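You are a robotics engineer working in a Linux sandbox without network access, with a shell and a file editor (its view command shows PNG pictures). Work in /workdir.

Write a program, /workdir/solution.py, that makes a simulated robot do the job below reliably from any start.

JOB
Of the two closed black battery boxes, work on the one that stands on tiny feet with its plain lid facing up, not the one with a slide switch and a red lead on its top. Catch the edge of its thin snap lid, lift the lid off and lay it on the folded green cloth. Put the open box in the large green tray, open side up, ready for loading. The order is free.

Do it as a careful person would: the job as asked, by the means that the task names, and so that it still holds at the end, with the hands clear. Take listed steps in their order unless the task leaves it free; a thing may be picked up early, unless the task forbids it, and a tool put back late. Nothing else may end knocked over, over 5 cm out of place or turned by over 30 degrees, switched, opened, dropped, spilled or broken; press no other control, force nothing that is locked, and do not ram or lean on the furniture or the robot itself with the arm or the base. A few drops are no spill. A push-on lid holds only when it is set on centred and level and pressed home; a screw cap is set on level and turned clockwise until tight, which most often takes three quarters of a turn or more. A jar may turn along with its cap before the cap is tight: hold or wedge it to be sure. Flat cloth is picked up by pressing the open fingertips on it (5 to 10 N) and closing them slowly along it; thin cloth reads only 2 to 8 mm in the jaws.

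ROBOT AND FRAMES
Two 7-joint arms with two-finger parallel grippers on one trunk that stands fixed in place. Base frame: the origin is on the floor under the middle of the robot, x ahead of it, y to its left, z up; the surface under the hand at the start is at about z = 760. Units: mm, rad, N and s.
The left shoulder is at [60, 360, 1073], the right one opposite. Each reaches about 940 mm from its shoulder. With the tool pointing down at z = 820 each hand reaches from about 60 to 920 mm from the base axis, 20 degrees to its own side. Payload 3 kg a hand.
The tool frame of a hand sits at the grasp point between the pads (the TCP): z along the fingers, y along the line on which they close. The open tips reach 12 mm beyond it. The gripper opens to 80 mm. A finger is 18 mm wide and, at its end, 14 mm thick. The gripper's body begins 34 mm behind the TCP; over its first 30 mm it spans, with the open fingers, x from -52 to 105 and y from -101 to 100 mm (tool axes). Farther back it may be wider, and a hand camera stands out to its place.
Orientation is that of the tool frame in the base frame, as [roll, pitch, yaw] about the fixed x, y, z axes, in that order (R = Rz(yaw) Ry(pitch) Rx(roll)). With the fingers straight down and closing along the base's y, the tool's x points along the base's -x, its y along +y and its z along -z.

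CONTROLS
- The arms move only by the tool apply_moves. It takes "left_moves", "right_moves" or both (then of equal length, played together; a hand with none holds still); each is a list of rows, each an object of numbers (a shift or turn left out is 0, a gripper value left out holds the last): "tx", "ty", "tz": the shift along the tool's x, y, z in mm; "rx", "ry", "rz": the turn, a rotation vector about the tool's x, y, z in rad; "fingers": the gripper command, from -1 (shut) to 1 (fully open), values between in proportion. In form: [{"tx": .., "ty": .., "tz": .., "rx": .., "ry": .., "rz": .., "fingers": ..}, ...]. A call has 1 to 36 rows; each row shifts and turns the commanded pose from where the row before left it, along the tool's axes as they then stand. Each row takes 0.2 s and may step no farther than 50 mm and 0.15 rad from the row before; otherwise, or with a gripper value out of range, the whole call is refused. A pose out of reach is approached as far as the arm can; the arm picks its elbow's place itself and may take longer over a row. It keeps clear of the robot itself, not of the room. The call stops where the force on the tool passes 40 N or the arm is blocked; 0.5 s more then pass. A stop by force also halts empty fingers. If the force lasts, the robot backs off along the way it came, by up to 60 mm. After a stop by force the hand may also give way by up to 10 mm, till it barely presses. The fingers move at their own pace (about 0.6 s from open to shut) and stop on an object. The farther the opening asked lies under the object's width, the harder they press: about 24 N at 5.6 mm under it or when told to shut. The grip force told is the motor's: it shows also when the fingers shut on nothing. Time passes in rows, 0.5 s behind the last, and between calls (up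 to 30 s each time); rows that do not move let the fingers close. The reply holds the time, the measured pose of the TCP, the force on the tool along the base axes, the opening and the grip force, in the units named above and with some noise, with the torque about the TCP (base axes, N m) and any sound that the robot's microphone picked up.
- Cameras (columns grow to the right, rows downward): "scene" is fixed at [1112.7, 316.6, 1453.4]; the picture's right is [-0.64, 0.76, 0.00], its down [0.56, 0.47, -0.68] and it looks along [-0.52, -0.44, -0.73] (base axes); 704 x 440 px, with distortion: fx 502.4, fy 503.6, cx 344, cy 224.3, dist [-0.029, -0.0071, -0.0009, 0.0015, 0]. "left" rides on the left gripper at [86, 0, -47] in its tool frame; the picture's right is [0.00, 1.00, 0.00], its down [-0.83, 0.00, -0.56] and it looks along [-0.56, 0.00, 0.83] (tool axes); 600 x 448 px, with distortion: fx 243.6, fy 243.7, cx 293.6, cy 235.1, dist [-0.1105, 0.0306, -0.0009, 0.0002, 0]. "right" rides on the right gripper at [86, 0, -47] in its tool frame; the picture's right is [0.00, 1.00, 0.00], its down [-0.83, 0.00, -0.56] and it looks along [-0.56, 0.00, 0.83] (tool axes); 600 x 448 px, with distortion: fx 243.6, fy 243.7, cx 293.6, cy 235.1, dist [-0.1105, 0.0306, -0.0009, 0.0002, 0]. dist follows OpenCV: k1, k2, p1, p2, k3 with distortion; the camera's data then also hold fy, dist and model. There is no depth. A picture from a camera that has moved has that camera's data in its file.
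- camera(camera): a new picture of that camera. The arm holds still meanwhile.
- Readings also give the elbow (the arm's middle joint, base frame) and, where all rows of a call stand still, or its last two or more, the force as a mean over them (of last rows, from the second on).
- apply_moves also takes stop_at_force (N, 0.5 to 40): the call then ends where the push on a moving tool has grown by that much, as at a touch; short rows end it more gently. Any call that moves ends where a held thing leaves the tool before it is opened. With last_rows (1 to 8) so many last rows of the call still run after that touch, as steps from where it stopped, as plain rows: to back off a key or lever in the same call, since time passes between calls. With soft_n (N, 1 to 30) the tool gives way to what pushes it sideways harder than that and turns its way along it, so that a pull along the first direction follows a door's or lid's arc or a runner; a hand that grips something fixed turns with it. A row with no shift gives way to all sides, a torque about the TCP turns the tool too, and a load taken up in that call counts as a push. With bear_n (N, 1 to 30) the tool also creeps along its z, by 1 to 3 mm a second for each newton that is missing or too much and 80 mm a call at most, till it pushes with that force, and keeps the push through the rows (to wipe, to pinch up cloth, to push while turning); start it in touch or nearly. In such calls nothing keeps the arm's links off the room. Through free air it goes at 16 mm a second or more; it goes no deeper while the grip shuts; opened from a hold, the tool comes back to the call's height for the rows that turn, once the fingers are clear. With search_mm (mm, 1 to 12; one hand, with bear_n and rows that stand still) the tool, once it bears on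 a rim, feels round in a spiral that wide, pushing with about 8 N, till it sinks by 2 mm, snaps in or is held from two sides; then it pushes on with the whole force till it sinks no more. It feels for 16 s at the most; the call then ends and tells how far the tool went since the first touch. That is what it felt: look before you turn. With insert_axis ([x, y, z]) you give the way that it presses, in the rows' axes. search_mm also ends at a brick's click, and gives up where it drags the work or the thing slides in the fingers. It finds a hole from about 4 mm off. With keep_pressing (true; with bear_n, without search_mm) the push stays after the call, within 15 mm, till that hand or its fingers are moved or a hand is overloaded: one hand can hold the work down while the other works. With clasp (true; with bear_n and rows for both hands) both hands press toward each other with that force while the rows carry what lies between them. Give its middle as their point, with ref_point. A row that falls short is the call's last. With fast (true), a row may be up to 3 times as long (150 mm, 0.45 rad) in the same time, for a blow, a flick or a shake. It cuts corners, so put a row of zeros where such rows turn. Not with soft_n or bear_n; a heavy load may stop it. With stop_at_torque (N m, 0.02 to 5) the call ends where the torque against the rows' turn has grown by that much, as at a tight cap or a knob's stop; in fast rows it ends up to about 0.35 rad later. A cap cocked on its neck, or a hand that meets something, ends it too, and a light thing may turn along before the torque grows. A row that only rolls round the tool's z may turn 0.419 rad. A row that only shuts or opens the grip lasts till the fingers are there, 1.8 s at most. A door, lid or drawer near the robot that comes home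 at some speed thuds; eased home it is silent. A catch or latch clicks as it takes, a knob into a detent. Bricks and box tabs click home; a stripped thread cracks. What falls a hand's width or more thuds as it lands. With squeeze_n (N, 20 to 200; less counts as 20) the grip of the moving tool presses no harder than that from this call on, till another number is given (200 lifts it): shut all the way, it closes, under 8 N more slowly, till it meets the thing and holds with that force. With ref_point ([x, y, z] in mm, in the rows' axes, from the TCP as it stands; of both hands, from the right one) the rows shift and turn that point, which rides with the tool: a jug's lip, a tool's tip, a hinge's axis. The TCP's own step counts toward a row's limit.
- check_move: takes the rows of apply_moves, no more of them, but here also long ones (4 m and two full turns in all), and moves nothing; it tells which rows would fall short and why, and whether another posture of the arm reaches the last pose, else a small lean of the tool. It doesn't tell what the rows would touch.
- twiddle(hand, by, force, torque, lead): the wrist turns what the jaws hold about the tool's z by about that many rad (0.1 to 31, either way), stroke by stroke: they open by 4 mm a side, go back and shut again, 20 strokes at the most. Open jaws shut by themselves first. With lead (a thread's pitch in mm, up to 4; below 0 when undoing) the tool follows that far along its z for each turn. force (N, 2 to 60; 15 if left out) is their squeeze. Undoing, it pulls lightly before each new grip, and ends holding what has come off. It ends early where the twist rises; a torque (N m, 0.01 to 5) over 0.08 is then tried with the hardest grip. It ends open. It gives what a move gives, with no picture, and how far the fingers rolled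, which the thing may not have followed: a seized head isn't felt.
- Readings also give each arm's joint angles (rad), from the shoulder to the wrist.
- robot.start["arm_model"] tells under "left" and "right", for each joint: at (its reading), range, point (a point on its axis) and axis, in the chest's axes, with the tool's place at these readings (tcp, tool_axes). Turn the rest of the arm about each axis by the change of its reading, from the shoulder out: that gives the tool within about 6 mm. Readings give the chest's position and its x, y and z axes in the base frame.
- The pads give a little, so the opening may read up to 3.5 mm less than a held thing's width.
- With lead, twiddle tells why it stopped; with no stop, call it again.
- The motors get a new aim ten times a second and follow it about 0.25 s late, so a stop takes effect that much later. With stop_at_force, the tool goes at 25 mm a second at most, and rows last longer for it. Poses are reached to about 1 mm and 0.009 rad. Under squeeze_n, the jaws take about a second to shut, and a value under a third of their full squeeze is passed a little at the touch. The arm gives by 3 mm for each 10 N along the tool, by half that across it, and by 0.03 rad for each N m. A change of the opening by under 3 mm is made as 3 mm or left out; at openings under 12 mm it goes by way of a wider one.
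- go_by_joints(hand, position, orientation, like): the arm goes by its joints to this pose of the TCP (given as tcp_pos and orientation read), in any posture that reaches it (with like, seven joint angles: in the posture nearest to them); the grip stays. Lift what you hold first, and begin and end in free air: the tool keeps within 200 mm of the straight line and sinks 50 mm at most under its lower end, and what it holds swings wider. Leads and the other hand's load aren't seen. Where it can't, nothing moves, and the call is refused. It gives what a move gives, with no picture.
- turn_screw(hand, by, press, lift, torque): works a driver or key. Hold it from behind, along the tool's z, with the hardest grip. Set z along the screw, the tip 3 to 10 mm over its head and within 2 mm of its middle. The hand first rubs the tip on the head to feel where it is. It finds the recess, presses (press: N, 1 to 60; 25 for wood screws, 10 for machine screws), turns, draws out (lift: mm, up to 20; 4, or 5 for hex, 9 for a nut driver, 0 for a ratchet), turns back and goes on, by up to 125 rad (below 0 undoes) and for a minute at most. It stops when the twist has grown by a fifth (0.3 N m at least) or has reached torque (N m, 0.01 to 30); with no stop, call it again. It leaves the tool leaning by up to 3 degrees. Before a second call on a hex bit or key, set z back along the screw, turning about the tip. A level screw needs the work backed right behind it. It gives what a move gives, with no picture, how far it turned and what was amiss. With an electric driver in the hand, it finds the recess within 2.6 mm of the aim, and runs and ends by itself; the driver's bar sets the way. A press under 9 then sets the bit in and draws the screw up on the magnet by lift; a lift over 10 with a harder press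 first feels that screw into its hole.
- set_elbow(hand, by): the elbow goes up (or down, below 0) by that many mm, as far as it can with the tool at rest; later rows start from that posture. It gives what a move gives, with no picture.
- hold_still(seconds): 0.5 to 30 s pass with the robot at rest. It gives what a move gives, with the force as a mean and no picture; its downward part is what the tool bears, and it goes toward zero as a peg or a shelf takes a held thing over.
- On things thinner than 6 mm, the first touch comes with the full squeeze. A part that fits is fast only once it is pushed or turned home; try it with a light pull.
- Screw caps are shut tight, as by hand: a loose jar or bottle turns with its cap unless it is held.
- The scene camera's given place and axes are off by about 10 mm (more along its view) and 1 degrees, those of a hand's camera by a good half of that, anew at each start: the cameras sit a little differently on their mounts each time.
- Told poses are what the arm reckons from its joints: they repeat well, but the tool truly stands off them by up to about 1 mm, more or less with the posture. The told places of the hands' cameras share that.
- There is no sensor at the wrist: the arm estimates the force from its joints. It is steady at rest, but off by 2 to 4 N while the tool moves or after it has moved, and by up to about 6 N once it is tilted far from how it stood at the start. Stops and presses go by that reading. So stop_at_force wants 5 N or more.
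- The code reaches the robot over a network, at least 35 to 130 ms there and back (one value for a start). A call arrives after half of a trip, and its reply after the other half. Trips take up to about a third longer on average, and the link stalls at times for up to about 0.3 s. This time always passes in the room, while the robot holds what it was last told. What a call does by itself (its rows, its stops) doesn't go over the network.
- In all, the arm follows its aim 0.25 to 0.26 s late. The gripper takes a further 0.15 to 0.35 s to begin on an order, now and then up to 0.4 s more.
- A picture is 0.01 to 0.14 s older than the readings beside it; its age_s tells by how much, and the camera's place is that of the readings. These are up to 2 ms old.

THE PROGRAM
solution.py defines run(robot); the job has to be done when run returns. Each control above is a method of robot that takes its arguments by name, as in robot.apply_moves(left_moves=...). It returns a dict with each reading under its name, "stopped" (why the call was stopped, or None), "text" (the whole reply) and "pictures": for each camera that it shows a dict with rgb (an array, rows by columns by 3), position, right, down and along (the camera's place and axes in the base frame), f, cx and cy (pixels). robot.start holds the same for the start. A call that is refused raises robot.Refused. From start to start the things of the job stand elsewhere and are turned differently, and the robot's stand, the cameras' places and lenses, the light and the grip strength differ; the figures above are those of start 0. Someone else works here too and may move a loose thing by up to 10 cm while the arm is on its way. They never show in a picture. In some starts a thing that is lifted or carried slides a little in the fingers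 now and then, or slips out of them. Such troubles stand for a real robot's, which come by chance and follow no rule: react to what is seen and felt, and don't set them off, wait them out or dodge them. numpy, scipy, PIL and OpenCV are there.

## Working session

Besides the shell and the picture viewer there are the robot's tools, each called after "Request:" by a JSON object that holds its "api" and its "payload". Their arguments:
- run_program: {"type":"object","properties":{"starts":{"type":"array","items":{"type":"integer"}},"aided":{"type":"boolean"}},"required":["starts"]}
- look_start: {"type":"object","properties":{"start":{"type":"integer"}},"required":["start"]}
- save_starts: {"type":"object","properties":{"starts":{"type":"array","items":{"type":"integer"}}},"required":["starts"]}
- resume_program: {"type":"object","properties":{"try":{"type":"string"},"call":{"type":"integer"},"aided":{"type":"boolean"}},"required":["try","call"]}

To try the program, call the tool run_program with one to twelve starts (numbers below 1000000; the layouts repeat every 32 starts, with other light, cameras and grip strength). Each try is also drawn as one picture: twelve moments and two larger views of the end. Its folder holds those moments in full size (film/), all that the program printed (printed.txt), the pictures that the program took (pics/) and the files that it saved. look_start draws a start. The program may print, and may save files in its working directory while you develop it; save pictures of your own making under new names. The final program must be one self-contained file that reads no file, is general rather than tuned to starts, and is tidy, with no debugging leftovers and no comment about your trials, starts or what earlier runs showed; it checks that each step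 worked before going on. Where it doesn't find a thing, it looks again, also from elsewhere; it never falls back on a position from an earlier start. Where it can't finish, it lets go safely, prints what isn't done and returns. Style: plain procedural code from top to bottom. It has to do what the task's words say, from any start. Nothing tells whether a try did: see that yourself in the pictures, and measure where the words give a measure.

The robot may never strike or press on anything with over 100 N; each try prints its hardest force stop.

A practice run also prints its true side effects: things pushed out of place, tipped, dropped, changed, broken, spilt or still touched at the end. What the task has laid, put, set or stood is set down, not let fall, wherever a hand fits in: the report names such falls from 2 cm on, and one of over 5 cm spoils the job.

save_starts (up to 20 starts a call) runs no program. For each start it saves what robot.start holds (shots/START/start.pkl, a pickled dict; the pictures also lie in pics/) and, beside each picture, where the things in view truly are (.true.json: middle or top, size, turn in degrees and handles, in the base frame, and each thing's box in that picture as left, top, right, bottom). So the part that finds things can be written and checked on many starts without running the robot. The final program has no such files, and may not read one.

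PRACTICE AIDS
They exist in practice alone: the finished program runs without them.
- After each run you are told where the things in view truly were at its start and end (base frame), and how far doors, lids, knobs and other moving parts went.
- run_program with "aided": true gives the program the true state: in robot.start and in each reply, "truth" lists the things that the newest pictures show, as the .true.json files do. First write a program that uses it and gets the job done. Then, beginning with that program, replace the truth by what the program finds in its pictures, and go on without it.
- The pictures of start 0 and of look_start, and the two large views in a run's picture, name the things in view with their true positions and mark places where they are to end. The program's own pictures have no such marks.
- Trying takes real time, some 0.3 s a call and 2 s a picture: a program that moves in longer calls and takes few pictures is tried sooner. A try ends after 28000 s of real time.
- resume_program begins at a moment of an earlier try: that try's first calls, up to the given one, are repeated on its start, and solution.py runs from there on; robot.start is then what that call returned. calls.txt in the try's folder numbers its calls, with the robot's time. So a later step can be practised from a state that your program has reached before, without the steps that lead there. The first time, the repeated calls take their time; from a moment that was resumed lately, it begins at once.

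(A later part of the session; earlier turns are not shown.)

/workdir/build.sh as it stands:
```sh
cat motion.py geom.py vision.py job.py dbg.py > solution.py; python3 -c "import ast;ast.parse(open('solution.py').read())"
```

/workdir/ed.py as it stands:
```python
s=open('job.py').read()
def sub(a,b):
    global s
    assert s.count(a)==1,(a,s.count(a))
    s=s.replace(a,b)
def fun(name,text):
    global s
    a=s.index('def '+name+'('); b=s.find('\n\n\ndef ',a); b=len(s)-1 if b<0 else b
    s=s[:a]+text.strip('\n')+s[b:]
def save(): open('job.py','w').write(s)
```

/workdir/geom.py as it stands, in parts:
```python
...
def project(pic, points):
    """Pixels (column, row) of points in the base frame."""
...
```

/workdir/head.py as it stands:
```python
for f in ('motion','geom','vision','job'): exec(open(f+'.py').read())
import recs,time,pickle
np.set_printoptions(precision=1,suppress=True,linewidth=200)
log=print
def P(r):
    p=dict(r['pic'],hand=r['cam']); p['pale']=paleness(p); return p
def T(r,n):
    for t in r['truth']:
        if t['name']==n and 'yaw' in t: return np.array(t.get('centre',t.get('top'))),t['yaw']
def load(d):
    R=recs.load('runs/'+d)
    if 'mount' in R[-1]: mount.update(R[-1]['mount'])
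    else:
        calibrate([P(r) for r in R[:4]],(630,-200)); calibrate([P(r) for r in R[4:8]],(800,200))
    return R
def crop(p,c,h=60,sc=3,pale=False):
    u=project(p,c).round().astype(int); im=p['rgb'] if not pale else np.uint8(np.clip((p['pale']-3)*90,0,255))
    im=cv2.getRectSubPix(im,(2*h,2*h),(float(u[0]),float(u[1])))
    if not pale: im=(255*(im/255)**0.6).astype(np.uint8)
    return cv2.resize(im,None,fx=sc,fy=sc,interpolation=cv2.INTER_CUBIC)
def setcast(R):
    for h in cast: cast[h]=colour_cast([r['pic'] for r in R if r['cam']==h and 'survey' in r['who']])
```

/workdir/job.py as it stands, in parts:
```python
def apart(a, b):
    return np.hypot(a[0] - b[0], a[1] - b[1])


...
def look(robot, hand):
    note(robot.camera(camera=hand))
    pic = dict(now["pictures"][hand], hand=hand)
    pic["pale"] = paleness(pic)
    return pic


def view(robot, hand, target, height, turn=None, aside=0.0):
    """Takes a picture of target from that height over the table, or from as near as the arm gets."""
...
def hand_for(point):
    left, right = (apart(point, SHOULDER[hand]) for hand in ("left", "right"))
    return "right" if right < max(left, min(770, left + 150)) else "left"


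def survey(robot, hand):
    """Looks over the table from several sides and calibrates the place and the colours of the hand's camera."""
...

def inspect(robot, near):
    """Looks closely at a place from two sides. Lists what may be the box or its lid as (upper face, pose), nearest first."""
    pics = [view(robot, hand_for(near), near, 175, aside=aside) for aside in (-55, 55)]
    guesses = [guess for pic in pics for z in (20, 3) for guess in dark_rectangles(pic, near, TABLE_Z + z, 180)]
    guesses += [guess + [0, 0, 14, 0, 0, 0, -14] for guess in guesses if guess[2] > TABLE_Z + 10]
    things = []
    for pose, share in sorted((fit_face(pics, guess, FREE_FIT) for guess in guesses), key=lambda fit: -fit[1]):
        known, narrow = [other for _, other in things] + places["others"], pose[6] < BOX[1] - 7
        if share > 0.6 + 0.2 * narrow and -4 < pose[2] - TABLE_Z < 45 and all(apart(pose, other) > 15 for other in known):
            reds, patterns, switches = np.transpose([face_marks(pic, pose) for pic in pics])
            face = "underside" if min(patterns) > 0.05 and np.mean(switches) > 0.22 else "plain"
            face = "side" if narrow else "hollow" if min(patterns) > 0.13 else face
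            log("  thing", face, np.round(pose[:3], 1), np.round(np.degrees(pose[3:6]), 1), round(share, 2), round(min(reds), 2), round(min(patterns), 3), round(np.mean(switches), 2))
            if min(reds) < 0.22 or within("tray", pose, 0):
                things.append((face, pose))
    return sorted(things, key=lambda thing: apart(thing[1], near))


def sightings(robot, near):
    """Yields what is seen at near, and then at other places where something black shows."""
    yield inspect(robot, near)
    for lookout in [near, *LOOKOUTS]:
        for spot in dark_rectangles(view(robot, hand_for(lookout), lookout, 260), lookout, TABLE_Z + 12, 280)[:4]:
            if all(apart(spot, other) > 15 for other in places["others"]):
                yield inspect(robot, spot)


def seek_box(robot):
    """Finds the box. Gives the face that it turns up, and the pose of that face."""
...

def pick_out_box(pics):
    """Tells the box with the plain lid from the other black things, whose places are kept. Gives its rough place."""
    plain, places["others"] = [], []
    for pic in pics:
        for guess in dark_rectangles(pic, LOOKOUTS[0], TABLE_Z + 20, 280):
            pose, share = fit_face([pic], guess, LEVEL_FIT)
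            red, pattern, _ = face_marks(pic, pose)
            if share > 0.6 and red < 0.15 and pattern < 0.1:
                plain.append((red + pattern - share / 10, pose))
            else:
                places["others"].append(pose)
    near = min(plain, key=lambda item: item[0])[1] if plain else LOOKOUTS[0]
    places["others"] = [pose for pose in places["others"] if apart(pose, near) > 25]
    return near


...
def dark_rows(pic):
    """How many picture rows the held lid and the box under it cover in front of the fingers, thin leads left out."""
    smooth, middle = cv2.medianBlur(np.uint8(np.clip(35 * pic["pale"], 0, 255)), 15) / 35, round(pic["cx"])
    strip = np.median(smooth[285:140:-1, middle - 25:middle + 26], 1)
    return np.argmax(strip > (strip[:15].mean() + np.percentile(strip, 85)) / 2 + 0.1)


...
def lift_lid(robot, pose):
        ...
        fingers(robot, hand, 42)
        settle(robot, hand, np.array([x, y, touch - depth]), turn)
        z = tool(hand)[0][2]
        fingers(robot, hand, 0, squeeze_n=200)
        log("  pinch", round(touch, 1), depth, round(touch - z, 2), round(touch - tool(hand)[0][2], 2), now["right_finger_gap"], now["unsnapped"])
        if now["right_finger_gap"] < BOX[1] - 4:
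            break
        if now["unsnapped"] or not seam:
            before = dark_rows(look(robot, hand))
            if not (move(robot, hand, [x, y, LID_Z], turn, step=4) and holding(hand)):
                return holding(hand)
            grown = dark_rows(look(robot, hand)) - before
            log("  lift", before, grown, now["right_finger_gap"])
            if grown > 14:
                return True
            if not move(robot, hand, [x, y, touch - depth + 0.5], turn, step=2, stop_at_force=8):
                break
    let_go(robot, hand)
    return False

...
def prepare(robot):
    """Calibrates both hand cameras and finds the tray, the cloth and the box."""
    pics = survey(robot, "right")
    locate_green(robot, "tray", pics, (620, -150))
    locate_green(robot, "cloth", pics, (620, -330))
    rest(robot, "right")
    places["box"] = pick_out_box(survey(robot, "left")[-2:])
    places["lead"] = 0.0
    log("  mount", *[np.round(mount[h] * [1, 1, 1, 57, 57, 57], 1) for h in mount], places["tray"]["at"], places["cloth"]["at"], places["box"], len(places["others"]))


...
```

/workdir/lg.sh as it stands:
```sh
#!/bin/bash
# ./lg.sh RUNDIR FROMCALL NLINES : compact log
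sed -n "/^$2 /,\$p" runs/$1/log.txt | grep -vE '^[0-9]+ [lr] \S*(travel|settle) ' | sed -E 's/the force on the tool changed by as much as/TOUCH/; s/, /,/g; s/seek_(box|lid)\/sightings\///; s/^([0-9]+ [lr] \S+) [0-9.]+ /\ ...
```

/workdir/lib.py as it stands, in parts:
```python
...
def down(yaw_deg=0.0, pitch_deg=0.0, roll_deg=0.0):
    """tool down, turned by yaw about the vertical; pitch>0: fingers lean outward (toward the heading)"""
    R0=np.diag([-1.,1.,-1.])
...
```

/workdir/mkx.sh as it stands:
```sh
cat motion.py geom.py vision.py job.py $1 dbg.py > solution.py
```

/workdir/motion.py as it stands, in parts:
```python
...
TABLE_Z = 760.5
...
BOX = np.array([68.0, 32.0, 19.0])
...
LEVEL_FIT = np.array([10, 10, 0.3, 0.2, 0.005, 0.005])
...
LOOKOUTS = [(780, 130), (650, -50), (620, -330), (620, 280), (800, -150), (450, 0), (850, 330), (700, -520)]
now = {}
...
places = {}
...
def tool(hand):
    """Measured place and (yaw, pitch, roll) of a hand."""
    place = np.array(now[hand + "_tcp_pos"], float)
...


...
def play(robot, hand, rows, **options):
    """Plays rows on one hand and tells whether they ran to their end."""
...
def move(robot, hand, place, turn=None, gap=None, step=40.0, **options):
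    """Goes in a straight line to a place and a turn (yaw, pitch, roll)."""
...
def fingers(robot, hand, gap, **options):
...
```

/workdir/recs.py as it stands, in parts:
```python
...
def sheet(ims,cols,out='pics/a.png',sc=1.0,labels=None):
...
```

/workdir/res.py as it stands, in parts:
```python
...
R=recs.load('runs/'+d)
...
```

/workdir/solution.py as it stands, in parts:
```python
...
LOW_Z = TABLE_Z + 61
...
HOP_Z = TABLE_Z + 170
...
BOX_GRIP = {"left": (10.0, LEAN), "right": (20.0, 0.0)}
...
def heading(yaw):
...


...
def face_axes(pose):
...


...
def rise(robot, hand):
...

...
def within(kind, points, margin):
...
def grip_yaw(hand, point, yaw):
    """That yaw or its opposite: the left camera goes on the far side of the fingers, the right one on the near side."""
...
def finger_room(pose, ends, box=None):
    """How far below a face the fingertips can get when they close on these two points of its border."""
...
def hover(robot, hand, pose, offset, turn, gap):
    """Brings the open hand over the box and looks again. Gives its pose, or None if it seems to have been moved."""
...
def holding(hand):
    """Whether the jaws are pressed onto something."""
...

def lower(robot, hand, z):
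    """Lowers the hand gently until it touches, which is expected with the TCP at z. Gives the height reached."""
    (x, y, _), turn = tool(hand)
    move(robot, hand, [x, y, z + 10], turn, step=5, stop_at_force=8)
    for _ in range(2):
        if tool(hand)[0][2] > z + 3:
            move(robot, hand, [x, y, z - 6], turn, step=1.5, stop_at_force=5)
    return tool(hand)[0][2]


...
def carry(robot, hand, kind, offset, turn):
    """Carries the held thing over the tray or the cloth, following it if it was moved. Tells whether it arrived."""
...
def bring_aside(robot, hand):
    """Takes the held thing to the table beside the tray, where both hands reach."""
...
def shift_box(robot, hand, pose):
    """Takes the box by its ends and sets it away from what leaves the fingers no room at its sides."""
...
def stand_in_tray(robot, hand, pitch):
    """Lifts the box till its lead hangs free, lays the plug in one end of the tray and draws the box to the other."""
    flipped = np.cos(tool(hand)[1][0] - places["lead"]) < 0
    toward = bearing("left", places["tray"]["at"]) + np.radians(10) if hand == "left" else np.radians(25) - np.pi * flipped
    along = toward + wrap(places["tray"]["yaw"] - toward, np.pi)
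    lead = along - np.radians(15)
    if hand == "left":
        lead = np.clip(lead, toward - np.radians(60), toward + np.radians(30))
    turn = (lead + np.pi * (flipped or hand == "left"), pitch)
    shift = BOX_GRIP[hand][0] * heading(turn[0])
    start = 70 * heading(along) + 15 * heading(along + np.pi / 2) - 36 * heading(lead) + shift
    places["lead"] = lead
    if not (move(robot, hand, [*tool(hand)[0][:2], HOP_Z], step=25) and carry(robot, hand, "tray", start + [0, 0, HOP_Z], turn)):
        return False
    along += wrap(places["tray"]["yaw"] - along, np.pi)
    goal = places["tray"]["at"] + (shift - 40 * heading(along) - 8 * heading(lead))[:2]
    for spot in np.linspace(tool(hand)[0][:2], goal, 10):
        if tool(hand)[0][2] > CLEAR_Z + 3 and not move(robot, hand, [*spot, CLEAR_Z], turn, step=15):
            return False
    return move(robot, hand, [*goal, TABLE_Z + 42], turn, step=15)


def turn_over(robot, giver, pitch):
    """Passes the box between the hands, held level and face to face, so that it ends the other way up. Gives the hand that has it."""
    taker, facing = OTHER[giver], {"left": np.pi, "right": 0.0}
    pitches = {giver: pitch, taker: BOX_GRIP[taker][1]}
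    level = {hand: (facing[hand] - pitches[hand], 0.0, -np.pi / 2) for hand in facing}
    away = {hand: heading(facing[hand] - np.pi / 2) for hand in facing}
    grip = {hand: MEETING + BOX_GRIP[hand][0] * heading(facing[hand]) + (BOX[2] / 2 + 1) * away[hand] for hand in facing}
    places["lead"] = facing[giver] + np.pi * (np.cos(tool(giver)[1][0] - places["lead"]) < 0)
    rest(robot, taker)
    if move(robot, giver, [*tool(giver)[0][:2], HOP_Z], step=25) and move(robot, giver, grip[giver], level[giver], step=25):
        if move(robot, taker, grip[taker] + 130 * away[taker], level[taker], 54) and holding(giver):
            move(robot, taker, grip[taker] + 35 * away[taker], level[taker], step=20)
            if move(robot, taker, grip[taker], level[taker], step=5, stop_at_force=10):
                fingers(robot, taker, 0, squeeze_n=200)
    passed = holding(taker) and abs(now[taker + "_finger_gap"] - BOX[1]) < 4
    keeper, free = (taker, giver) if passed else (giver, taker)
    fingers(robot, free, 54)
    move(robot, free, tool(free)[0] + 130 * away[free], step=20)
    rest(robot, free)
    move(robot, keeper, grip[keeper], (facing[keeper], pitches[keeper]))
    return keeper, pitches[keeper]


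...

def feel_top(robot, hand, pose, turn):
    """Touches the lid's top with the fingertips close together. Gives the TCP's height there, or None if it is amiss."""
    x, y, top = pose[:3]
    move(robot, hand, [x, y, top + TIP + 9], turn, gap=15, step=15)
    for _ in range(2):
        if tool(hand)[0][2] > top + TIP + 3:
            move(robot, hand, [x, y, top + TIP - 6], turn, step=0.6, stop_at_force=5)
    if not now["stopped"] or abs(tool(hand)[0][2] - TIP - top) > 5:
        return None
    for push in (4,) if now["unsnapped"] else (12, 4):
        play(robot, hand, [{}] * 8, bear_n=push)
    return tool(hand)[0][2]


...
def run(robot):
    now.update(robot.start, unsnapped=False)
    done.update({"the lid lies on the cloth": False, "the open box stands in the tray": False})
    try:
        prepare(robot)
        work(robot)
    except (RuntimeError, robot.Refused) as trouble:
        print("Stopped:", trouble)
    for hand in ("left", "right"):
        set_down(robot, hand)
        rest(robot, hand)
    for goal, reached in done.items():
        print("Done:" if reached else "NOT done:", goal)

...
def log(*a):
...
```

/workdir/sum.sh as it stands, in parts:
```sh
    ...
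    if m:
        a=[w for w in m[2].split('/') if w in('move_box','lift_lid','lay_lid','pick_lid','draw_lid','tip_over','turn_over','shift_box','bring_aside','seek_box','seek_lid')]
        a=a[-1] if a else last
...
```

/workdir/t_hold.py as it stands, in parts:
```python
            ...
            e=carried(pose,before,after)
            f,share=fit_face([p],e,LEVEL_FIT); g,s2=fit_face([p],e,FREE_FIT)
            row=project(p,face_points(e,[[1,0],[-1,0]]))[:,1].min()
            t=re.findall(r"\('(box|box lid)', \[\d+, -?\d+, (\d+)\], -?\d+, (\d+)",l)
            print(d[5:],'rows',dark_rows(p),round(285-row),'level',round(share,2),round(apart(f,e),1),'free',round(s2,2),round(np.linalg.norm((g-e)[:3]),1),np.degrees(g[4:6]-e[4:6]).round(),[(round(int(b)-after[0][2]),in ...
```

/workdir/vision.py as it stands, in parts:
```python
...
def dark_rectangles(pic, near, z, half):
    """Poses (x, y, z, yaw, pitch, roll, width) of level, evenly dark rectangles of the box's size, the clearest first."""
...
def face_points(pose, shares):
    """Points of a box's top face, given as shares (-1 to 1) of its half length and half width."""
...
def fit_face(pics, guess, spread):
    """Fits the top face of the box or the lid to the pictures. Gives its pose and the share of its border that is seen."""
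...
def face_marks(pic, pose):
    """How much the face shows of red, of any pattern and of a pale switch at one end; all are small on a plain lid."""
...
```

```bash
cd /workdir && python3 - <<'E'
exec(open('ed.py').read())
fun('dark_rows','''
def dark_reach(pic):
    """How many pixels the held thing covers in front of the fingers, lengthwise and across, thin leads left out."""
    smooth, middle = cv2.medianBlur(np.uint8(np.clip(35 * pic["pale"], 0, 255)), 15) / 35, round(pic["cx"])
    bands = (smooth[285:140:-1, middle - 25:middle + 26].T, smooth[285:300, middle:middle + 120], smooth[285:300, middle:middle - 120:-1])
    strips = [np.median(band, 0) for band in bands]
    ahead, right, left = (np.argmax(strip > (strip[:15].mean() + np.percentile(strip, 85)) / 2 + 0.1) for strip in strips)
    return ahead, right + left
''')
sub('before = dark_rows(look(robot, hand))','before = dark_reach(look(robot, hand))[0]')
sub('grown = dark_rows(look(robot, hand)) - before','grown = dark_reach(look(robot, hand))[0] - before')
save()
s=open('t_hold.py').read()
a=s.index("            f,share=fit_face"); 
s=s[:a]+'''            c=project(p,face_points(e,np.dstack(np.meshgrid(np.linspace(-1,1,200),[-1,1])))); c=[q[np.abs(q[:,1]-292).argmin(),0] for q in c]; w=abs(c[0]-c[1])
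            t=re.findall(r"\\('(box|box lid)', \\[\\d+, -?\\d+, (\\d+)\\], -?\\d+, (\\d+)",l)
            print(d[5:],dark_reach(p)[1],round(w),round(dark_reach(p)[1]/w,2),[int(c) for a,b,c in t][-1:],end=' | ')
'''
open('t_hold.py','w').write(s)
E
python3 t_hold.py
```

```text
024_start13 77 97 0.8 [44] | 024_start17 82 80 1.03 [1] | 024_start20 88 84 1.05 [1] | 024_start25 95 92 1.04 [1] | 031_start31 103 99 1.05 [0] | 031_start32 106 101 1.05 [1] | 031_start33 110 106 1.04 [0] | 031_start34 101 97 1.04 [0] | 031_start35 82 79 1.04 [0] | 031_start56 86 84 1.02 [1] | 031_start57 100 96 1.04 [0] | 031_start60 86 84 1.02 [3] | 031_start61 81 78 1.03 [1] | 031_start62 95 91 1.04 [0] | 038_start36 111 107 1.03 [0] | 038_start37 101 98 1.03 [1] | 038_start38 96 92 1.05 [0] | 038_start39 81 94 0.86 [30] | 038_start40 88 85 1.03 [0] | 038_start41 107 103 1.04 [0] | 038_start42 95 92 1.04 [1] | 038_start43 95 95 1.0 [3] | 038_start44 88 84 1.04 [1] | 038_start46 112 108 1.04 [3] | 048_start100 90 91 0.99 [5] | 048_start101 111 106 1.04 [0] | 048_start102 84 80 1.05 [0] | 048_start103 78 91 0.86 [46] | 048_start104 89 87 1.02 [1] | 048_start105 108 105 1.03 [1] | 048_start96 115 111 1.04 [2] | 048_start97 110 106 1.04 [0] | 048_start98 96 87 1.1 [88] | 048_start99 93 90 1.03 [1] | 049_start103 76 91 0.83 [46] | 049_start103 69 91 0.76 [46] | 049_start103 69 91 0.76 [46] | 049_start103 73 90 0.81 [46] | 049_start103 69 91 0.76 [46] | 049_start103 87 91 0.96 [47] | 049_start103 69 91 0.76 [46] | 
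```

```bash
cd /workdir && python3 - <<'E'
import glob,pickle,numpy as np
for d in sorted(glob.glob('runs/0*_start*')):
    if d[5:8] not in ('038','048'): continue
    for f in sorted(glob.glob(d+'/rec*.pkl')):
        r=pickle.load(open(f,'rb'))
        if 'box' in r['places']:
            b=r['places']['box']; print(d[5:],sorted({tuple((np.round((o[:2]-b[:2])/4)*4).astype(int).tolist()) for o in r['places']['others']},key=lambda v:np.hypot(*v))[:7]); break
E
python3 - <<'E'
import os; os.chdir('/workdir')
exec(open('head.py').read())
R=load('048_start98'); ims=[];L=[]
for r in R:
    if r['cam']=='left' and 'inspect' in r['who'] and r['call'] in (31,33,95,97,239,241):
        ims.append(crop(P(r),[800,50,778],70,2)); L.append(r['call'])
print([r['call'] for r in R if 'inspect' in r['who']][:30])
recs.sheet(ims,6,labels=L)
E
```

```text
038_start36 []
038_start37 [(-80, 4), (-84, 0), (-72, 56)]
038_start38 [(-76, 0), (-84, 0), (-76, 40), (-72, 56)]
038_start39 [(-72, -4), (-72, 40)]
038_start40 [(56, 52)]
038_start41 [(-80, 0), (-84, 0), (-76, 40), (-72, 52)]
038_start42 [(-76, 4), (-88, 0), (-72, 56), (-76, 52)]
038_start43 [(-80, 4), (-84, 0), (-76, 48), (-72, 56)]
038_start44 [(56, 52), (-88, 0), (-72, 52)]
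038_start46 [(-80, 0), (-72, 52)]
048_start100 []
048_start101 [(-68, 4), (-84, 0), (-76, 48), (-72, 56)]
048_start102 [(-68, 0), (-84, 0), (-76, 44), (-72, 52)]
048_start103 [(-72, -4), (56, 52), (-72, 44)]
048_start104 [(56, 56)]
048_start105 [(-80, 4), (-84, -4), (-76, 36), (-72, 52)]
048_start96 [(-80, 4), (-88, 0), (-72, 52), (-72, 56)]
048_start97 [(60, 52), (-80, 0), (-72, 52)]
048_start98 [(-72, 0), (-72, 52)]
048_start99 [(-68, 0), (-72, 52)]
[19, 21, 31, 33, 40, 42, 46, 48, 50, 52, 56, 58, 60, 62, 69, 71, 75, 77, 79, 81, 95, 97, 102, 104, 106, 108, 112, 114, 116, 118]
```

View /workdir/pics/a.png

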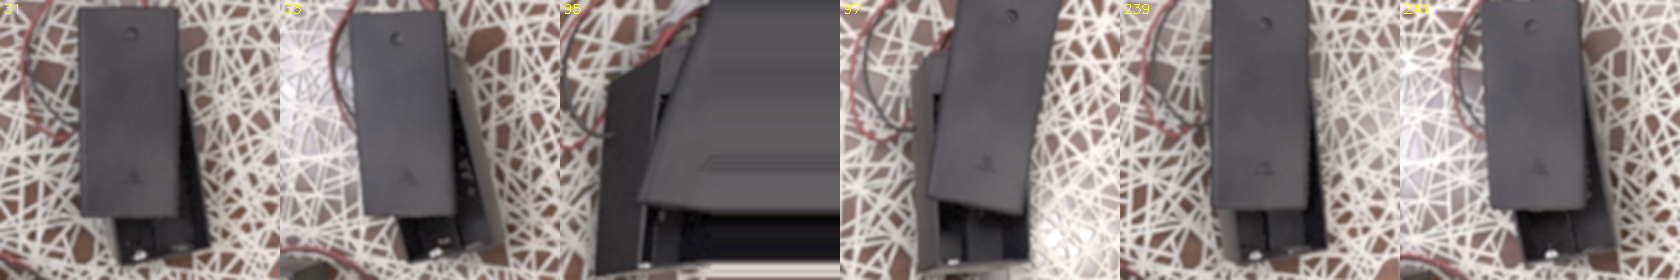

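```bash
cd /workdir && cat > x10.py <<'E'
def work(robot):
    h='left'
    look(robot,h)
    fingers(robot,h,42.8); look(robot,h)
    play(robot,h,[{}]*4); look(robot,h)
    p,turn=tool(h)
    for dz in (8,16,30,57):
        move(robot,h,p+[0,0,dz],turn,step=15); look(robot,h)
set_down=lambda *a: None
rest=lambda *a: None
def prepare(robot): now.update(unsnapped=False)
E
python3 res.py 048_start96 53 x10.py
```

```text
(no output)
```

Request:
{"api": "resume_program", "payload": {"try": "048_start96", "call": 53, "aided": true}}

```text
start 96: the program ran to its end; ended at 96 s after 13 calls; force stops 0; side effects: none; picture: runs/050_start96/film.png
truly, at the start (base frame, mm): footed battery box middle [864.0, 123.0, 770.0], turned -94.0 degrees; folded cleaning cloth middle [658.0, -371.0, 770.0], turned -149.0 degrees; kit tray top [716.0, -119.0, 762.0], turned 2.0 degrees; pliers middle [693.0, 758.0, 768.0], turned -85.0 degrees; kit tray middle [716.0, -119.0, 774.0], turned 2.0 degrees; black probe lead middle [749.0, 590.0, 766.0]; propeller middle [558.0, -566.0, 804.0], turned to 0.0 degrees (shut 0.0, open 360.0); motor module middle [550.0, -560.0, 780.0], turned -90.0 degrees; cross screwdriver middle [720.0, 960.0, 775.0], turned -82.0 degrees; red probe lead middle [749.0, 529.0, 766.0]; lamp module middle [650.0, -560.0, 775.0], turned -90.0 degrees; black probe middle [832.0, 622.0, 765.0], turned -90.0 degrees; practice board middle [820.0, 880.0, 762.0], turned -90.0 degrees; red button cap middle [873.0, -273.0, 773.0], slid to -0.0 (shut 0.0, open 0.0)
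truly, at the end (base frame, mm): footed battery box middle [666.0, -115.0, 771.0], turned -103.0 degrees; folded cleaning cloth middle [658.0, -371.0, 770.0], turned -149.0 degrees; kit tray top [716.0, -119.0, 762.0], turned 2.0 degrees; footed battery box lid middle [666.0, -115.0, 780.0], turned -103.0 degrees; kit tray middle [716.0, -119.0, 774.0], turned 2.0 degrees; red battery lead middle [738.0, -108.0, 771.0]; black battery lead middle [741.0, -109.0, 769.0]; footed box plug middle [777.0, -129.0, 764.0], turned -4.0 degrees; propeller middle [558.0, -566.0, 804.0], turned to 0.0 degrees (shut 0.0, open 360.0); motor module middle [550.0, -560.0, 780.0], turned -90.0 degrees; barrel plug middle [750.0, 103.0, 766.0], turned 123.0 degrees; worn grey nine volt battery middle [921.0, -130.0, 768.0], turned -76.0 degrees; red button cap middle [873.0, -273.0, 773.0], slid to -0.0 (shut 0.0, open 0.0); lamp module middle [650.0, -560.0, 775.0], turned -90.0 degrees; nine volt holder middle [784.0, 125.0, 771.0], turned -99.0 degrees; red battery lead middle [765.0, 152.0, 771.0]
truly, parts that move: propeller turns from 0 (shut) to 360 (open) degrees: 0 at the start, 0 to 0 on the way, 0 at the end; red button cap slides from 0 (shut) to 0 (open) mm: -0 at the start, -0 to -0 on the way, -0 at the end; green button cap slides from 0 (shut) to 0 (open) mm: -0 at the start, -0 to -0 on the way, -0 at the end; blue button cap slides from 0 (shut) to 0 (open) mm: -0 at the start, -0 to -0 on the way, -0 at the end; white button cap slides from 0 (shut) to 0 (open) mm: -0 at the start, -0 to -0 on the way, -0 at the end; yellow button cap slides from 0 (shut) to 0 (open) mm: -0 at the start, -0 to -0 on the way, -0 at the end
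NOT done: the lid lies on the cloth
NOT done: the open box stands in the tray
```

```bash
cd /workdir && ./lg.sh 050_start96 1 30; python3 recs.py 0.55 4 050_start96:0-6
```

```text
1 l look (box[666,-115,771],-103,2) (lid[666,-116,781],-103,2)
2 l fingers [655.3,-112.9,778.2] [-3.138,-0.434,-0.227] [0.6,-1.8,0.1] g 42.8 0.0 
3 l look (box[666,-115,771],-103,0) (lid[666,-115,780],-103,0)
4 l work [655.3,-112.9,778.2] [-3.138,-0.434,-0.227] [0.5,-1.6,0.0] g 42.8 0.1 
5 l look (box[666,-115,771],-103,0) (lid[666,-115,780],-103,0)
6 l work [654.9,-112.7,785.9] [-3.138,-0.433,-0.225] [0.2,-0.1,-1.8] g 42.8 0.0 
7 l look (box[666,-115,771],-103,0) (lid[666,-115,780],-103,0)
8 l work [655.9,-112.5,794.8] [-3.138,-0.434,-0.225] [0.7,0.5,-1.0] g 42.8 0.1 
9 l look (box[666,-115,771],-103,0) (lid[666,-115,780],-103,0)
10 l work [655.7,-113.6,808.2] [-3.138,-0.433,-0.227] [-0.2,-0.5,-0.8] g 42.8 0.2 
11 l look (box[666,-115,771],-103,0) (lid[666,-115,780],-103,0)
12 l work [655.0,-112.5,835.3] [-3.138,-0.433,-0.225] [0.8,-0.1,-1.3] g 42.8 0.1 
13 l look (box[666,-115,771],-103,0) (lid[666,-115,780],-103,0)
PRINT NOT done: the lid lies on the cloth
PRINT NOT done: the open box stands in the tray
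```

View /workdir/pics/a.png

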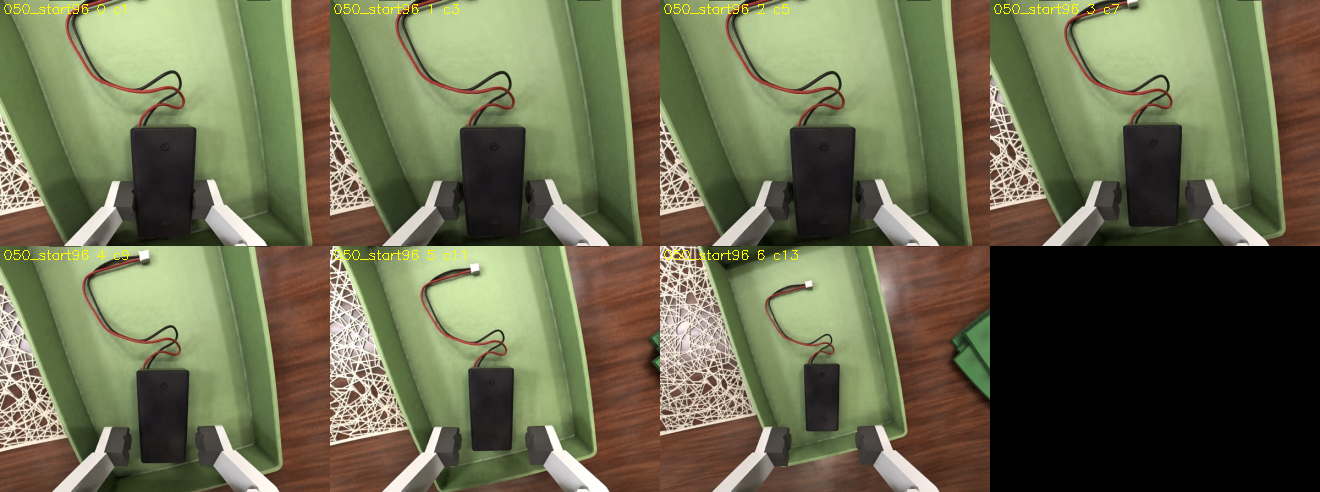

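```bash
cd /workdir && cat > x10.py <<'E'
def work(robot):
    h='left'
    for k in range(8):
        look(robot,h); play(robot,h,[{}]*(2+k))
set_down=lambda *a: None
rest=lambda *a: None
def prepare(robot): now.update(unsnapped=False)
E
python3 res.py 048_start96 55 x10.py; sed -n 52,59p runs/048_start96/calls.txt
```

```text
52 84.9 s apply_moves
53 87.8 s apply_moves
54 88.9 s apply_moves
55 90.7 s apply_moves
56 94.2 s apply_moves
57 97.4 s apply_moves
58 97.4 s camera
59 99.0 s apply_moves
```

Request:
{"api": "resume_program", "payload": {"try": "048_start96", "call": 55, "aided": true}}

```text
start 96: the program ran to its end; ended at 104 s after 16 calls; force stops 0; side effects: box a tipped; picture: runs/051_start96/film.png
truly, at the start (base frame, mm): footed battery box middle [864.0, 123.0, 770.0], turned -94.0 degrees; folded cleaning cloth middle [658.0, -371.0, 770.0], turned -149.0 degrees; kit tray top [716.0, -119.0, 762.0], turned 2.0 degrees; pliers middle [693.0, 758.0, 768.0], turned -85.0 degrees; kit tray middle [716.0, -119.0, 774.0], turned 2.0 degrees; black probe lead middle [749.0, 590.0, 766.0]; propeller middle [558.0, -566.0, 804.0], turned to 0.0 degrees (shut 0.0, open 360.0); motor module middle [550.0, -560.0, 780.0], turned -90.0 degrees; cross screwdriver middle [720.0, 960.0, 775.0], turned -82.0 degrees; red probe lead middle [749.0, 529.0, 766.0]; lamp module middle [650.0, -560.0, 775.0], turned -90.0 degrees; black probe middle [832.0, 622.0, 765.0], turned -90.0 degrees; practice board middle [820.0, 880.0, 762.0], turned -90.0 degrees; red button cap middle [873.0, -273.0, 773.0], slid to -0.0 (shut 0.0, open 0.0)
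truly, at the end (base frame, mm): footed battery box middle [657.0, -114.0, 778.0], turned -155.0 degrees; folded cleaning cloth middle [658.0, -371.0, 770.0], turned -149.0 degrees; kit tray top [716.0, -119.0, 762.0], turned 2.0 degrees; footed battery box lid middle [652.0, -123.0, 778.0], turned -110.0 degrees; red battery lead middle [698.0, -120.0, 781.0]; black battery lead middle [700.0, -122.0, 780.0]; footed box plug middle [713.0, -126.0, 766.0], turned 11.0 degrees; kit tray middle [716.0, -119.0, 774.0], turned 2.0 degrees; propeller middle [558.0, -566.0, 804.0], turned to 0.0 degrees (shut 0.0, open 360.0); motor module middle [550.0, -560.0, 780.0], turned -90.0 degrees; barrel plug middle [750.0, 103.0, 766.0], turned 123.0 degrees; worn grey nine volt battery middle [921.0, -130.0, 768.0], turned -76.0 degrees; red button cap middle [873.0, -273.0, 773.0], slid to -0.0 (shut 0.0, open 0.0); lamp module middle [650.0, -560.0, 775.0], turned -90.0 degrees; nine volt holder middle [784.0, 125.0, 771.0], turned -99.0 degrees; red battery lead middle [765.0, 152.0, 771.0]
truly, parts that move: propeller turns from 0 (shut) to 360 (open) degrees: 0 at the start, 0 to 0 on the way, 0 at the end; red button cap slides from 0 (shut) to 0 (open) mm: -0 at the start, -0 to -0 on the way, -0 at the end
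NOT done: the lid lies on the cloth
NOT done: the open box stands in the tray
```

```bash
cd /workdir && grep PIC runs/051_start96/log.txt | cut -c1-130; python3 recs.py 0.45 4 051_start96:0-7
```

```text
1 PIC 0 l look ('box', [657, -114, 778], -155, 90) ('box lid', [652, -123, 778], -110, 90)
3 PIC 1 l look ('box', [657, -114, 778], -155, 90) ('box lid', [652, -123, 778], -110, 90)
5 PIC 2 l look ('box', [657, -114, 778], -155, 90) ('box lid', [652, -123, 778], -110, 90)
7 PIC 3 l look ('box', [657, -114, 778], -155, 90) ('box lid', [652, -123, 778], -110, 90)
9 PIC 4 l look ('box', [657, -114, 778], -155, 90) ('box lid', [652, -123, 778], -110, 90)
11 PIC 5 l look ('box', [657, -114, 778], -155, 90) ('box lid', [652, -123, 778], -110, 90)
13 PIC 6 l look ('box', [657, -114, 778], -155, 90) ('box lid', [652, -123, 778], -110, 90)
15 PIC 7 l look ('box', [657, -114, 778], -155, 90) ('box lid', [652, -123, 778], -110, 90)
```

View /workdir/pics/a.png

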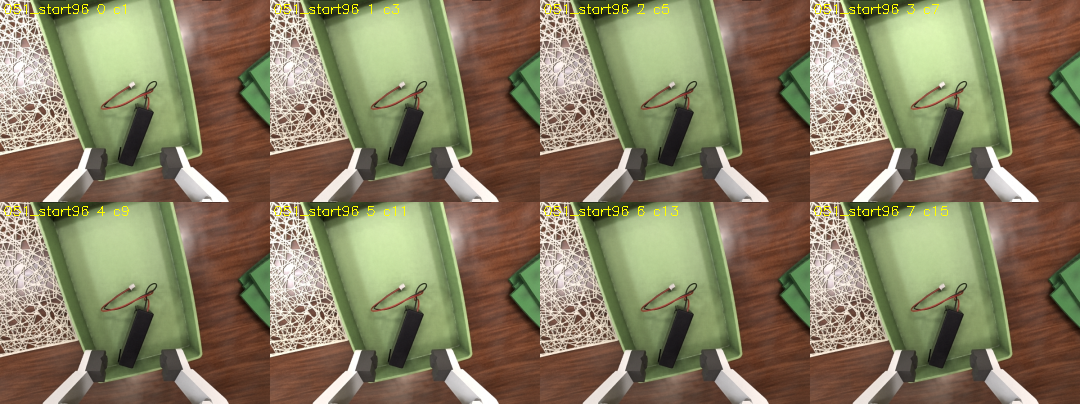

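```bash
cd /workdir && cat > x10.py <<'E'
def work(robot):
    h='left'
    for k in range(3):
        look(robot,h); play(robot,h,[{}]*(2+k))
set_down=lambda *a: None
rest=lambda *a: None
def prepare(robot): now.update(unsnapped=False)
E
python3 res.py 048_start96 54 x10.py
```

```text
(no output)
```

Request:
{"api": "resume_program", "payload": {"try": "048_start96", "call": 54, "aided": true}}

```text
start 96: the program ran to its end; ended at 93 s after 6 calls; force stops 0; side effects: box a tipped; picture: runs/052_start96/film.png
truly, at the start (base frame, mm): footed battery box middle [864.0, 123.0, 770.0], turned -94.0 degrees; folded cleaning cloth middle [658.0, -371.0, 770.0], turned -149.0 degrees; kit tray top [716.0, -119.0, 762.0], turned 2.0 degrees; pliers middle [693.0, 758.0, 768.0], turned -85.0 degrees; kit tray middle [716.0, -119.0, 774.0], turned 2.0 degrees; black probe lead middle [749.0, 590.0, 766.0]; propeller middle [558.0, -566.0, 804.0], turned to 0.0 degrees (shut 0.0, open 360.0); motor module middle [550.0, -560.0, 780.0], turned -90.0 degrees; cross screwdriver middle [720.0, 960.0, 775.0], turned -82.0 degrees; red probe lead middle [749.0, 529.0, 766.0]; lamp module middle [650.0, -560.0, 775.0], turned -90.0 degrees; black probe middle [832.0, 622.0, 765.0], turned -90.0 degrees; practice board middle [820.0, 880.0, 762.0], turned -90.0 degrees; red button cap middle [873.0, -273.0, 773.0], slid to -0.0 (shut 0.0, open 0.0)
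truly, at the end (base frame, mm): footed battery box middle [675.0, -151.0, 779.0], turned -77.0 degrees; folded cleaning cloth middle [658.0, -371.0, 770.0], turned -149.0 degrees; kit tray top [716.0, -119.0, 762.0], turned 2.0 degrees; footed battery box lid middle [665.0, -152.0, 779.0], turned -77.0 degrees; kit tray middle [716.0, -119.0, 774.0], turned 2.0 degrees; footed battery box switch middle [681.0, -179.0, 777.0], slid to -3.0 (shut -3.0, open 0.0); red battery lead middle [686.0, -177.0, 783.0]; black battery lead middle [686.0, -181.0, 781.0]; footed box plug middle [693.0, -182.0, 765.0], turned -122.0 degrees; propeller middle [558.0, -566.0, 804.0], turned to 0.0 degrees (shut 0.0, open 360.0); motor module middle [550.0, -560.0, 780.0], turned -90.0 degrees; barrel plug middle [750.0, 103.0, 766.0], turned 123.0 degrees; worn grey nine volt battery middle [921.0, -130.0, 768.0], turned -76.0 degrees; red button cap middle [873.0, -273.0, 773.0], slid to -0.0 (shut 0.0, open 0.0); nine volt holder middle [784.0, 125.0, 771.0], turned -99.0 degrees; lamp module middle [650.0, -560.0, 775.0], turned -90.0 degrees
truly, parts that move: propeller turns from 0 (shut) to 360 (open) degrees: 0 at the start, 0 to 0 on the way, 0 at the end; red button cap slides from 0 (shut) to 0 (open) mm: -0 at the start, -0 to -0 on the way, -0 at the end; footed battery box switch slides from -3 (shut) to 0 (open) mm: -3 at the start, -3 to -3 on the way, -3 at the end
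NOT done: the lid lies on the cloth
NOT done: the open box stands in the tray
```

```bash
cd /workdir && grep PIC runs/052_start96/log.txt | cut -c1-130
```

```text
1 PIC 0 l look ('box', [654, -109, 785], -68, 51) ('box lid', [654, -117, 791], -68, 51)
3 PIC 1 l look ('box', [675, -151, 779], -76, 90) ('box lid', [665, -152, 779], -76, 90)
5 PIC 2 l look ('box', [675, -151, 779], -77, 90) ('box lid', [665, -152, 779], -77, 90)
```

```bash
cd /workdir && python3 - <<'E'
exec(open('ed.py').read())
sub('def inspect(robot, near):','def inspect(robot, near, least=0.6):')
sub('''        known, narrow = [other for _, other in things] + places["others"], pose[6] < BOX[1] - 7
        if share > 0.6 + 0.2 * narrow and -4 < pose[2] - TABLE_Z < 45 and all(apart(pose, other) > 15 for other in known):
''','''        narrow, new = pose[6] < BOX[1] - 7, all(apart(pose, other) > 15 for _, other in things)
        if share > least + 0.2 * narrow and -4 < pose[2] - TABLE_Z < 45 and new and not foreign(pose):
''')
sub('''def inspect(''','''def foreign(point):
    """Whether one of the other black things stood there at the start."""
    return any(apart(point, other) < 30 for other in places["others"])


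def inspect(''')
fun('sightings','''
def sightings(robot, near):
    """Yields what is seen at near, then at other places where something black shows, and last any vaguer outline at near."""
    yield inspect(robot, near)
    for lookout in [near, *LOOKOUTS]:
        for spot in dark_rectangles(view(robot, hand_for(lookout), lookout, 260), lookout, TABLE_Z + 12, 280)[:4]:
            if not foreign(spot):
                yield inspect(robot, spot)
    yield [(face, pose) for face, pose in inspect(robot, near, 0.45) if apart(pose, near) < 50]
''')
fun('pick_out_box','''
def pick_out_box(pics):
    """Tells the box with the plain lid from the other black things, whose places are kept. Gives its rough place."""
    plain, dark = [], []
    for pic in pics:
        for guess in dark_rectangles(pic, LOOKOUTS[0], TABLE_Z + 20, 280):
            pose, share = fit_face([pic], guess, LEVEL_FIT)
            red, pattern, _ = face_marks(pic, pose)
            dark.append(pose)
            if share > 0.6 and red < 0.15 and pattern < 0.1:
                plain.append((red + pattern - share / 10, pose))
    near = min(plain, key=lambda item: item[0])[1] if plain else LOOKOUTS[0]
    places["others"] = [pose for pose in dark if plain and apart(pose, near) > 50]
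    return near
''')
sub('pick_out_box(survey(robot, "left")[-2:])','pick_out_box(survey(robot, "left"))')
save()
E
cat > t_pick.py <<'E'
exec(open('head.py').read())
import glob
from multiprocessing import Pool
def one(d):
    R=load(d[5:]); setcast(R)
    pics=[P(r) for r in R if r['cam']=='left' and 'survey' in r['who']]
    tr=[t['centre'] for r in R[:12] for t in r['truth'] if t['name']=='footed battery box'][0]
    t=time.time(); b=pick_out_box(pics); t=time.time()-t
    sc=[]
    for k,pic in enumerate(pics):
        for guess in dark_rectangles(pic, LOOKOUTS[0], TABLE_Z + 20, 280):
            pose, share = fit_face([pic], guess, LEVEL_FIT); red, pattern, _ = face_marks(pic, pose)
            if share>0.6 and red<0.15 and pattern<0.1 and apart(pose,tr)>8: sc.append((k,np.round(pose[:2]-tr[:2]).tolist(),round(share,2),round(float(red),2),round(float(pattern),3)))
    return f"{d[5:]} err {apart(b,tr):.1f} t{t:.1f} flat {foreign(np.add(tr[:2],[-75,54]))} holder {foreign(np.add(tr[:2],[-80,2]))} n {len(places['others'])} min {min([apart(o,tr) for o in places['others']]+[999]):.0f} {sc}"
ds=[d for d in sorted(glob.glob('runs/0*_start*')) if d[5:8] in ('031','038','048')]
print('\n'.join(Pool(2).map(one,ds)))
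E
python3 t_pick.py
```

```text
031_start31 err 0.3 t1.1 flat True holder True n 6 min 81 []
031_start32 err 0.9 t1.1 flat True holder True n 7 min 79 []
031_start33 err 1.0 t1.2 flat True holder True n 6 min 70 []
031_start34 err 1.9 t1.1 flat True holder True n 6 min 70 []
031_start35 err 2.1 t1.1 flat True holder True n 6 min 70 []
031_start56 err 3.0 t1.1 flat True holder True n 6 min 72 []
031_start57 err 3.1 t1.1 flat True holder True n 6 min 71 []
031_start60 err 1.5 t1.5 flat True holder True n 5 min 68 []
031_start61 err 2.5 t1.1 flat True holder True n 6 min 72 []
031_start62 err 2.5 t1.0 flat True holder True n 5 min 81 []
038_start36 err 0.8 t1.0 flat True holder True n 4 min 70 []
038_start37 err 3.3 t1.4 flat True holder True n 5 min 81 []
038_start38 err 1.3 t1.2 flat True holder True n 7 min 76 []
038_start39 err 0.2 t1.1 flat True holder True n 6 min 70 []
038_start40 err 1.3 t1.1 flat True holder True n 4 min 70 []
038_start41 err 1.2 t1.6 flat True holder True n 7 min 85 []
038_start42 err 3.1 t1.3 flat True holder True n 6 min 81 []
038_start43 err 0.9 t1.5 flat True holder True n 6 min 80 []
038_start44 err 3.8 t1.2 flat True holder True n 6 min 75 []
038_start46 err 1.3 t1.1 flat True holder True n 6 min 73 []
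048_start100 err 3.0 t1.4 flat True holder True n 4 min 72 []
048_start101 err 3.3 t1.2 flat True holder True n 6 min 70 []
048_start102 err 1.2 t1.1 flat True holder True n 6 min 68 []
048_start103 err 2.9 t1.1 flat True holder True n 6 min 72 []
048_start104 err 3.5 t1.0 flat True holder True n 4 min 71 []
048_start105 err 0.2 t1.1 flat True holder True n 6 min 78 []
048_start96 err 2.4 t1.3 flat True holder True n 7 min 79 []
048_start97 err 1.8 t1.1 flat True holder True n 6 min 80 []
048_start98 err 1.9 t1.2 flat True holder True n 6 min 71 []
048_start99 err 0.7 t1.3 flat True holder True n 6 min 69 []
```

```bash
cd /workdir && python3 - <<'E'
exec(open('ed.py').read())
fun('pick_out_box','''
def pick_out_box(robot, pics, near):
    """Tells the box with the plain lid from the other black things, and keeps the places of them all."""
    plain, dark = [], []
    for spot in [*LOOKOUTS, None]:
        for pic in pics:
            for guess in dark_rectangles(pic, near, TABLE_Z + 20, 280):
                pose, share = fit_face([pic], guess, LEVEL_FIT)
                red, pattern, _ = face_marks(pic, pose)
                dark.append(pose)
                if share > 0.6 and red < 0.15 and pattern < 0.1:
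                    plain.append((red + pattern - share / 10, pose))
        if plain:
            places["box"] = min(plain, key=lambda item: item[0])[1]
            places["others"] = [pose for pose in dark if apart(pose, places["box"]) > 50]
            return
        if spot is not None:
            pics, near = [view(robot, hand_for(spot), spot, 220)], spot
    raise RuntimeError("the battery box with the plain lid was not found")
''')
sub('''    places["box"] = pick_out_box(survey(robot, "left"))
''','''    pick_out_box(robot, survey(robot, "left"), LOOKOUTS[0])
''')
a=s.index('def dark_reach'); b=s.index('def feel_top'); dr=s[a:b]; s=s[:a]+s[b:]
sub('def lower(robot',dr+'def lower(robot')
fun('move_box','''
def grip_box(robot, hand, pose):
    """Grips the box by its long sides. Gives the pitch at which the hand holds it level, or None."""
    yaw, (shift, lean) = grip_yaw(hand, pose, pose[3]), BOX_GRIP[hand]
    share = shift * np.cos(yaw - pose[3]) / (BOX[0] / 2)
    if finger_room(pose, [[share, -1], [share, 1]]) < min(5, finger_room(pose, [[-1, 0], [1, 0]]) - 1):
        shift_box(robot, hand, pose)
        return None
    slope, gap = np.arcsin(face_axes(pose)[:, 2] @ heading(yaw)), pose[6] + 10 + 20 * abs(pose[5])
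    offset = shift * heading(yaw) - BOX[2] / 2 * face_axes(pose)[:, 2] + [0, 0, BOX[2] / 2 + 1]
    pose = hover(robot, hand, pose, offset + [0, 0, 40 if hand == "left" else 65], (yaw, lean + max(slope, 0)), gap)
    if pose is None:
        return None
    turn, grip = (grip_yaw(hand, pose, pose[3]), lean + max(slope, 0)), pose[:3] + offset
    for wider in (0, 16):
        move(robot, hand, grip + [0, 0, 30], turn, step=15)
        if wider:
            fingers(robot, hand, gap + wider)
        if move(robot, hand, grip, turn, step=6, stop_at_force=8) or tool(hand)[0][2] < grip[2] + 6:
            fingers(robot, hand, 0, squeeze_n=20)
            break
    if holding(hand):
        return lean + max(-slope, 0)
    rise(robot, hand)
    return None


def hoist(robot, hand, pitch):
    """Takes the gripped box away from its neighbours and up till its lead hangs free. Ends early if it slides or is lost."""
    (x, y, z), (yaw, _, _) = tool(hand)
    above, side = np.array([x, y, max(LOW_Z, z + 35)]), heading(yaw + np.pi / 2)
    side *= np.sign(side[:2] @ (places["tray"]["at"] - above[:2]))
    stops = [above + far * side for far in (110, 80, 50) if apart(above, places["tray"]["at"]) > 200]
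    stops = [above, *[stop for stop in stops if not within("tray", stop, 50)][:1]]
    width = dark_reach(look(robot, hand))[1]
    for stop, step in zip([*stops, [*stops[-1][:2], HOP_Z]], (10, 20, 25)):
        if not (move(robot, hand, stop, (yaw, pitch), step=step) and holding(hand)):
            return False
        seen = dark_reach(look(robot, hand))[1]
        log("  width", width, seen)
        if now["regrips"] < 3 and seen < 0.9 * width:
            now["regrips"] += 1
            return False
    return True


def move_box(robot, face, pose):
    """Stands the box in the tray, underside down. Tells whether it was held till it stood there."""
    hand, arrived = hand_for(pose), False
    pitch = grip_box(robot, hand, pose)
    if pitch is None:
        return False
    if hoist(robot, hand, pitch):
        if face == "underside":
            hand, pitch = turn_over(robot, hand, pitch)
        arrived = holding(hand) and stand_in_tray(robot, hand, pitch)
        if holding(hand) and not arrived:
            bring_aside(robot, hand)
    places["box"] = np.array([*tool(hand)[0][:2], TABLE_Z + BOX[2], tool(hand)[1][0], 0, 0, BOX[1]])
    return set_down(robot, hand, 34 if face == "side" else 20) and arrived
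''')
sub('''    """Lifts the box till its lead hangs free, lays the plug in one end of the tray and draws the box to the other."""''','''    """Lays the plug of the box's hanging lead in one end of the tray and draws the box to the other."""''')
sub('''    if not (move(robot, hand, [*tool(hand)[0][:2], HOP_Z], step=25) and carry(robot, hand, "tray", start + [0, 0, HOP_Z], turn)):''','''    if not carry(robot, hand, "tray", start + [0, 0, HOP_Z], turn):''')
sub('''    if move(robot, giver, [*tool(giver)[0][:2], HOP_Z], step=25) and move(robot, giver, grip[giver], level[giver], step=25):''','''    if move(robot, giver, grip[giver], level[giver], step=25):''')
sub('now.update(robot.start, unsnapped=False)','now.update(robot.start, unsnapped=False, regrips=0)')
save()
E
./build.sh; python3 -m pyflakes solution.py 2>&1 | head; sed -i 's/(.move_box.,.lift_lid./("move_box","lift_lid"/' sum.sh
```

```text
python3.13: No module named pyflakes
```

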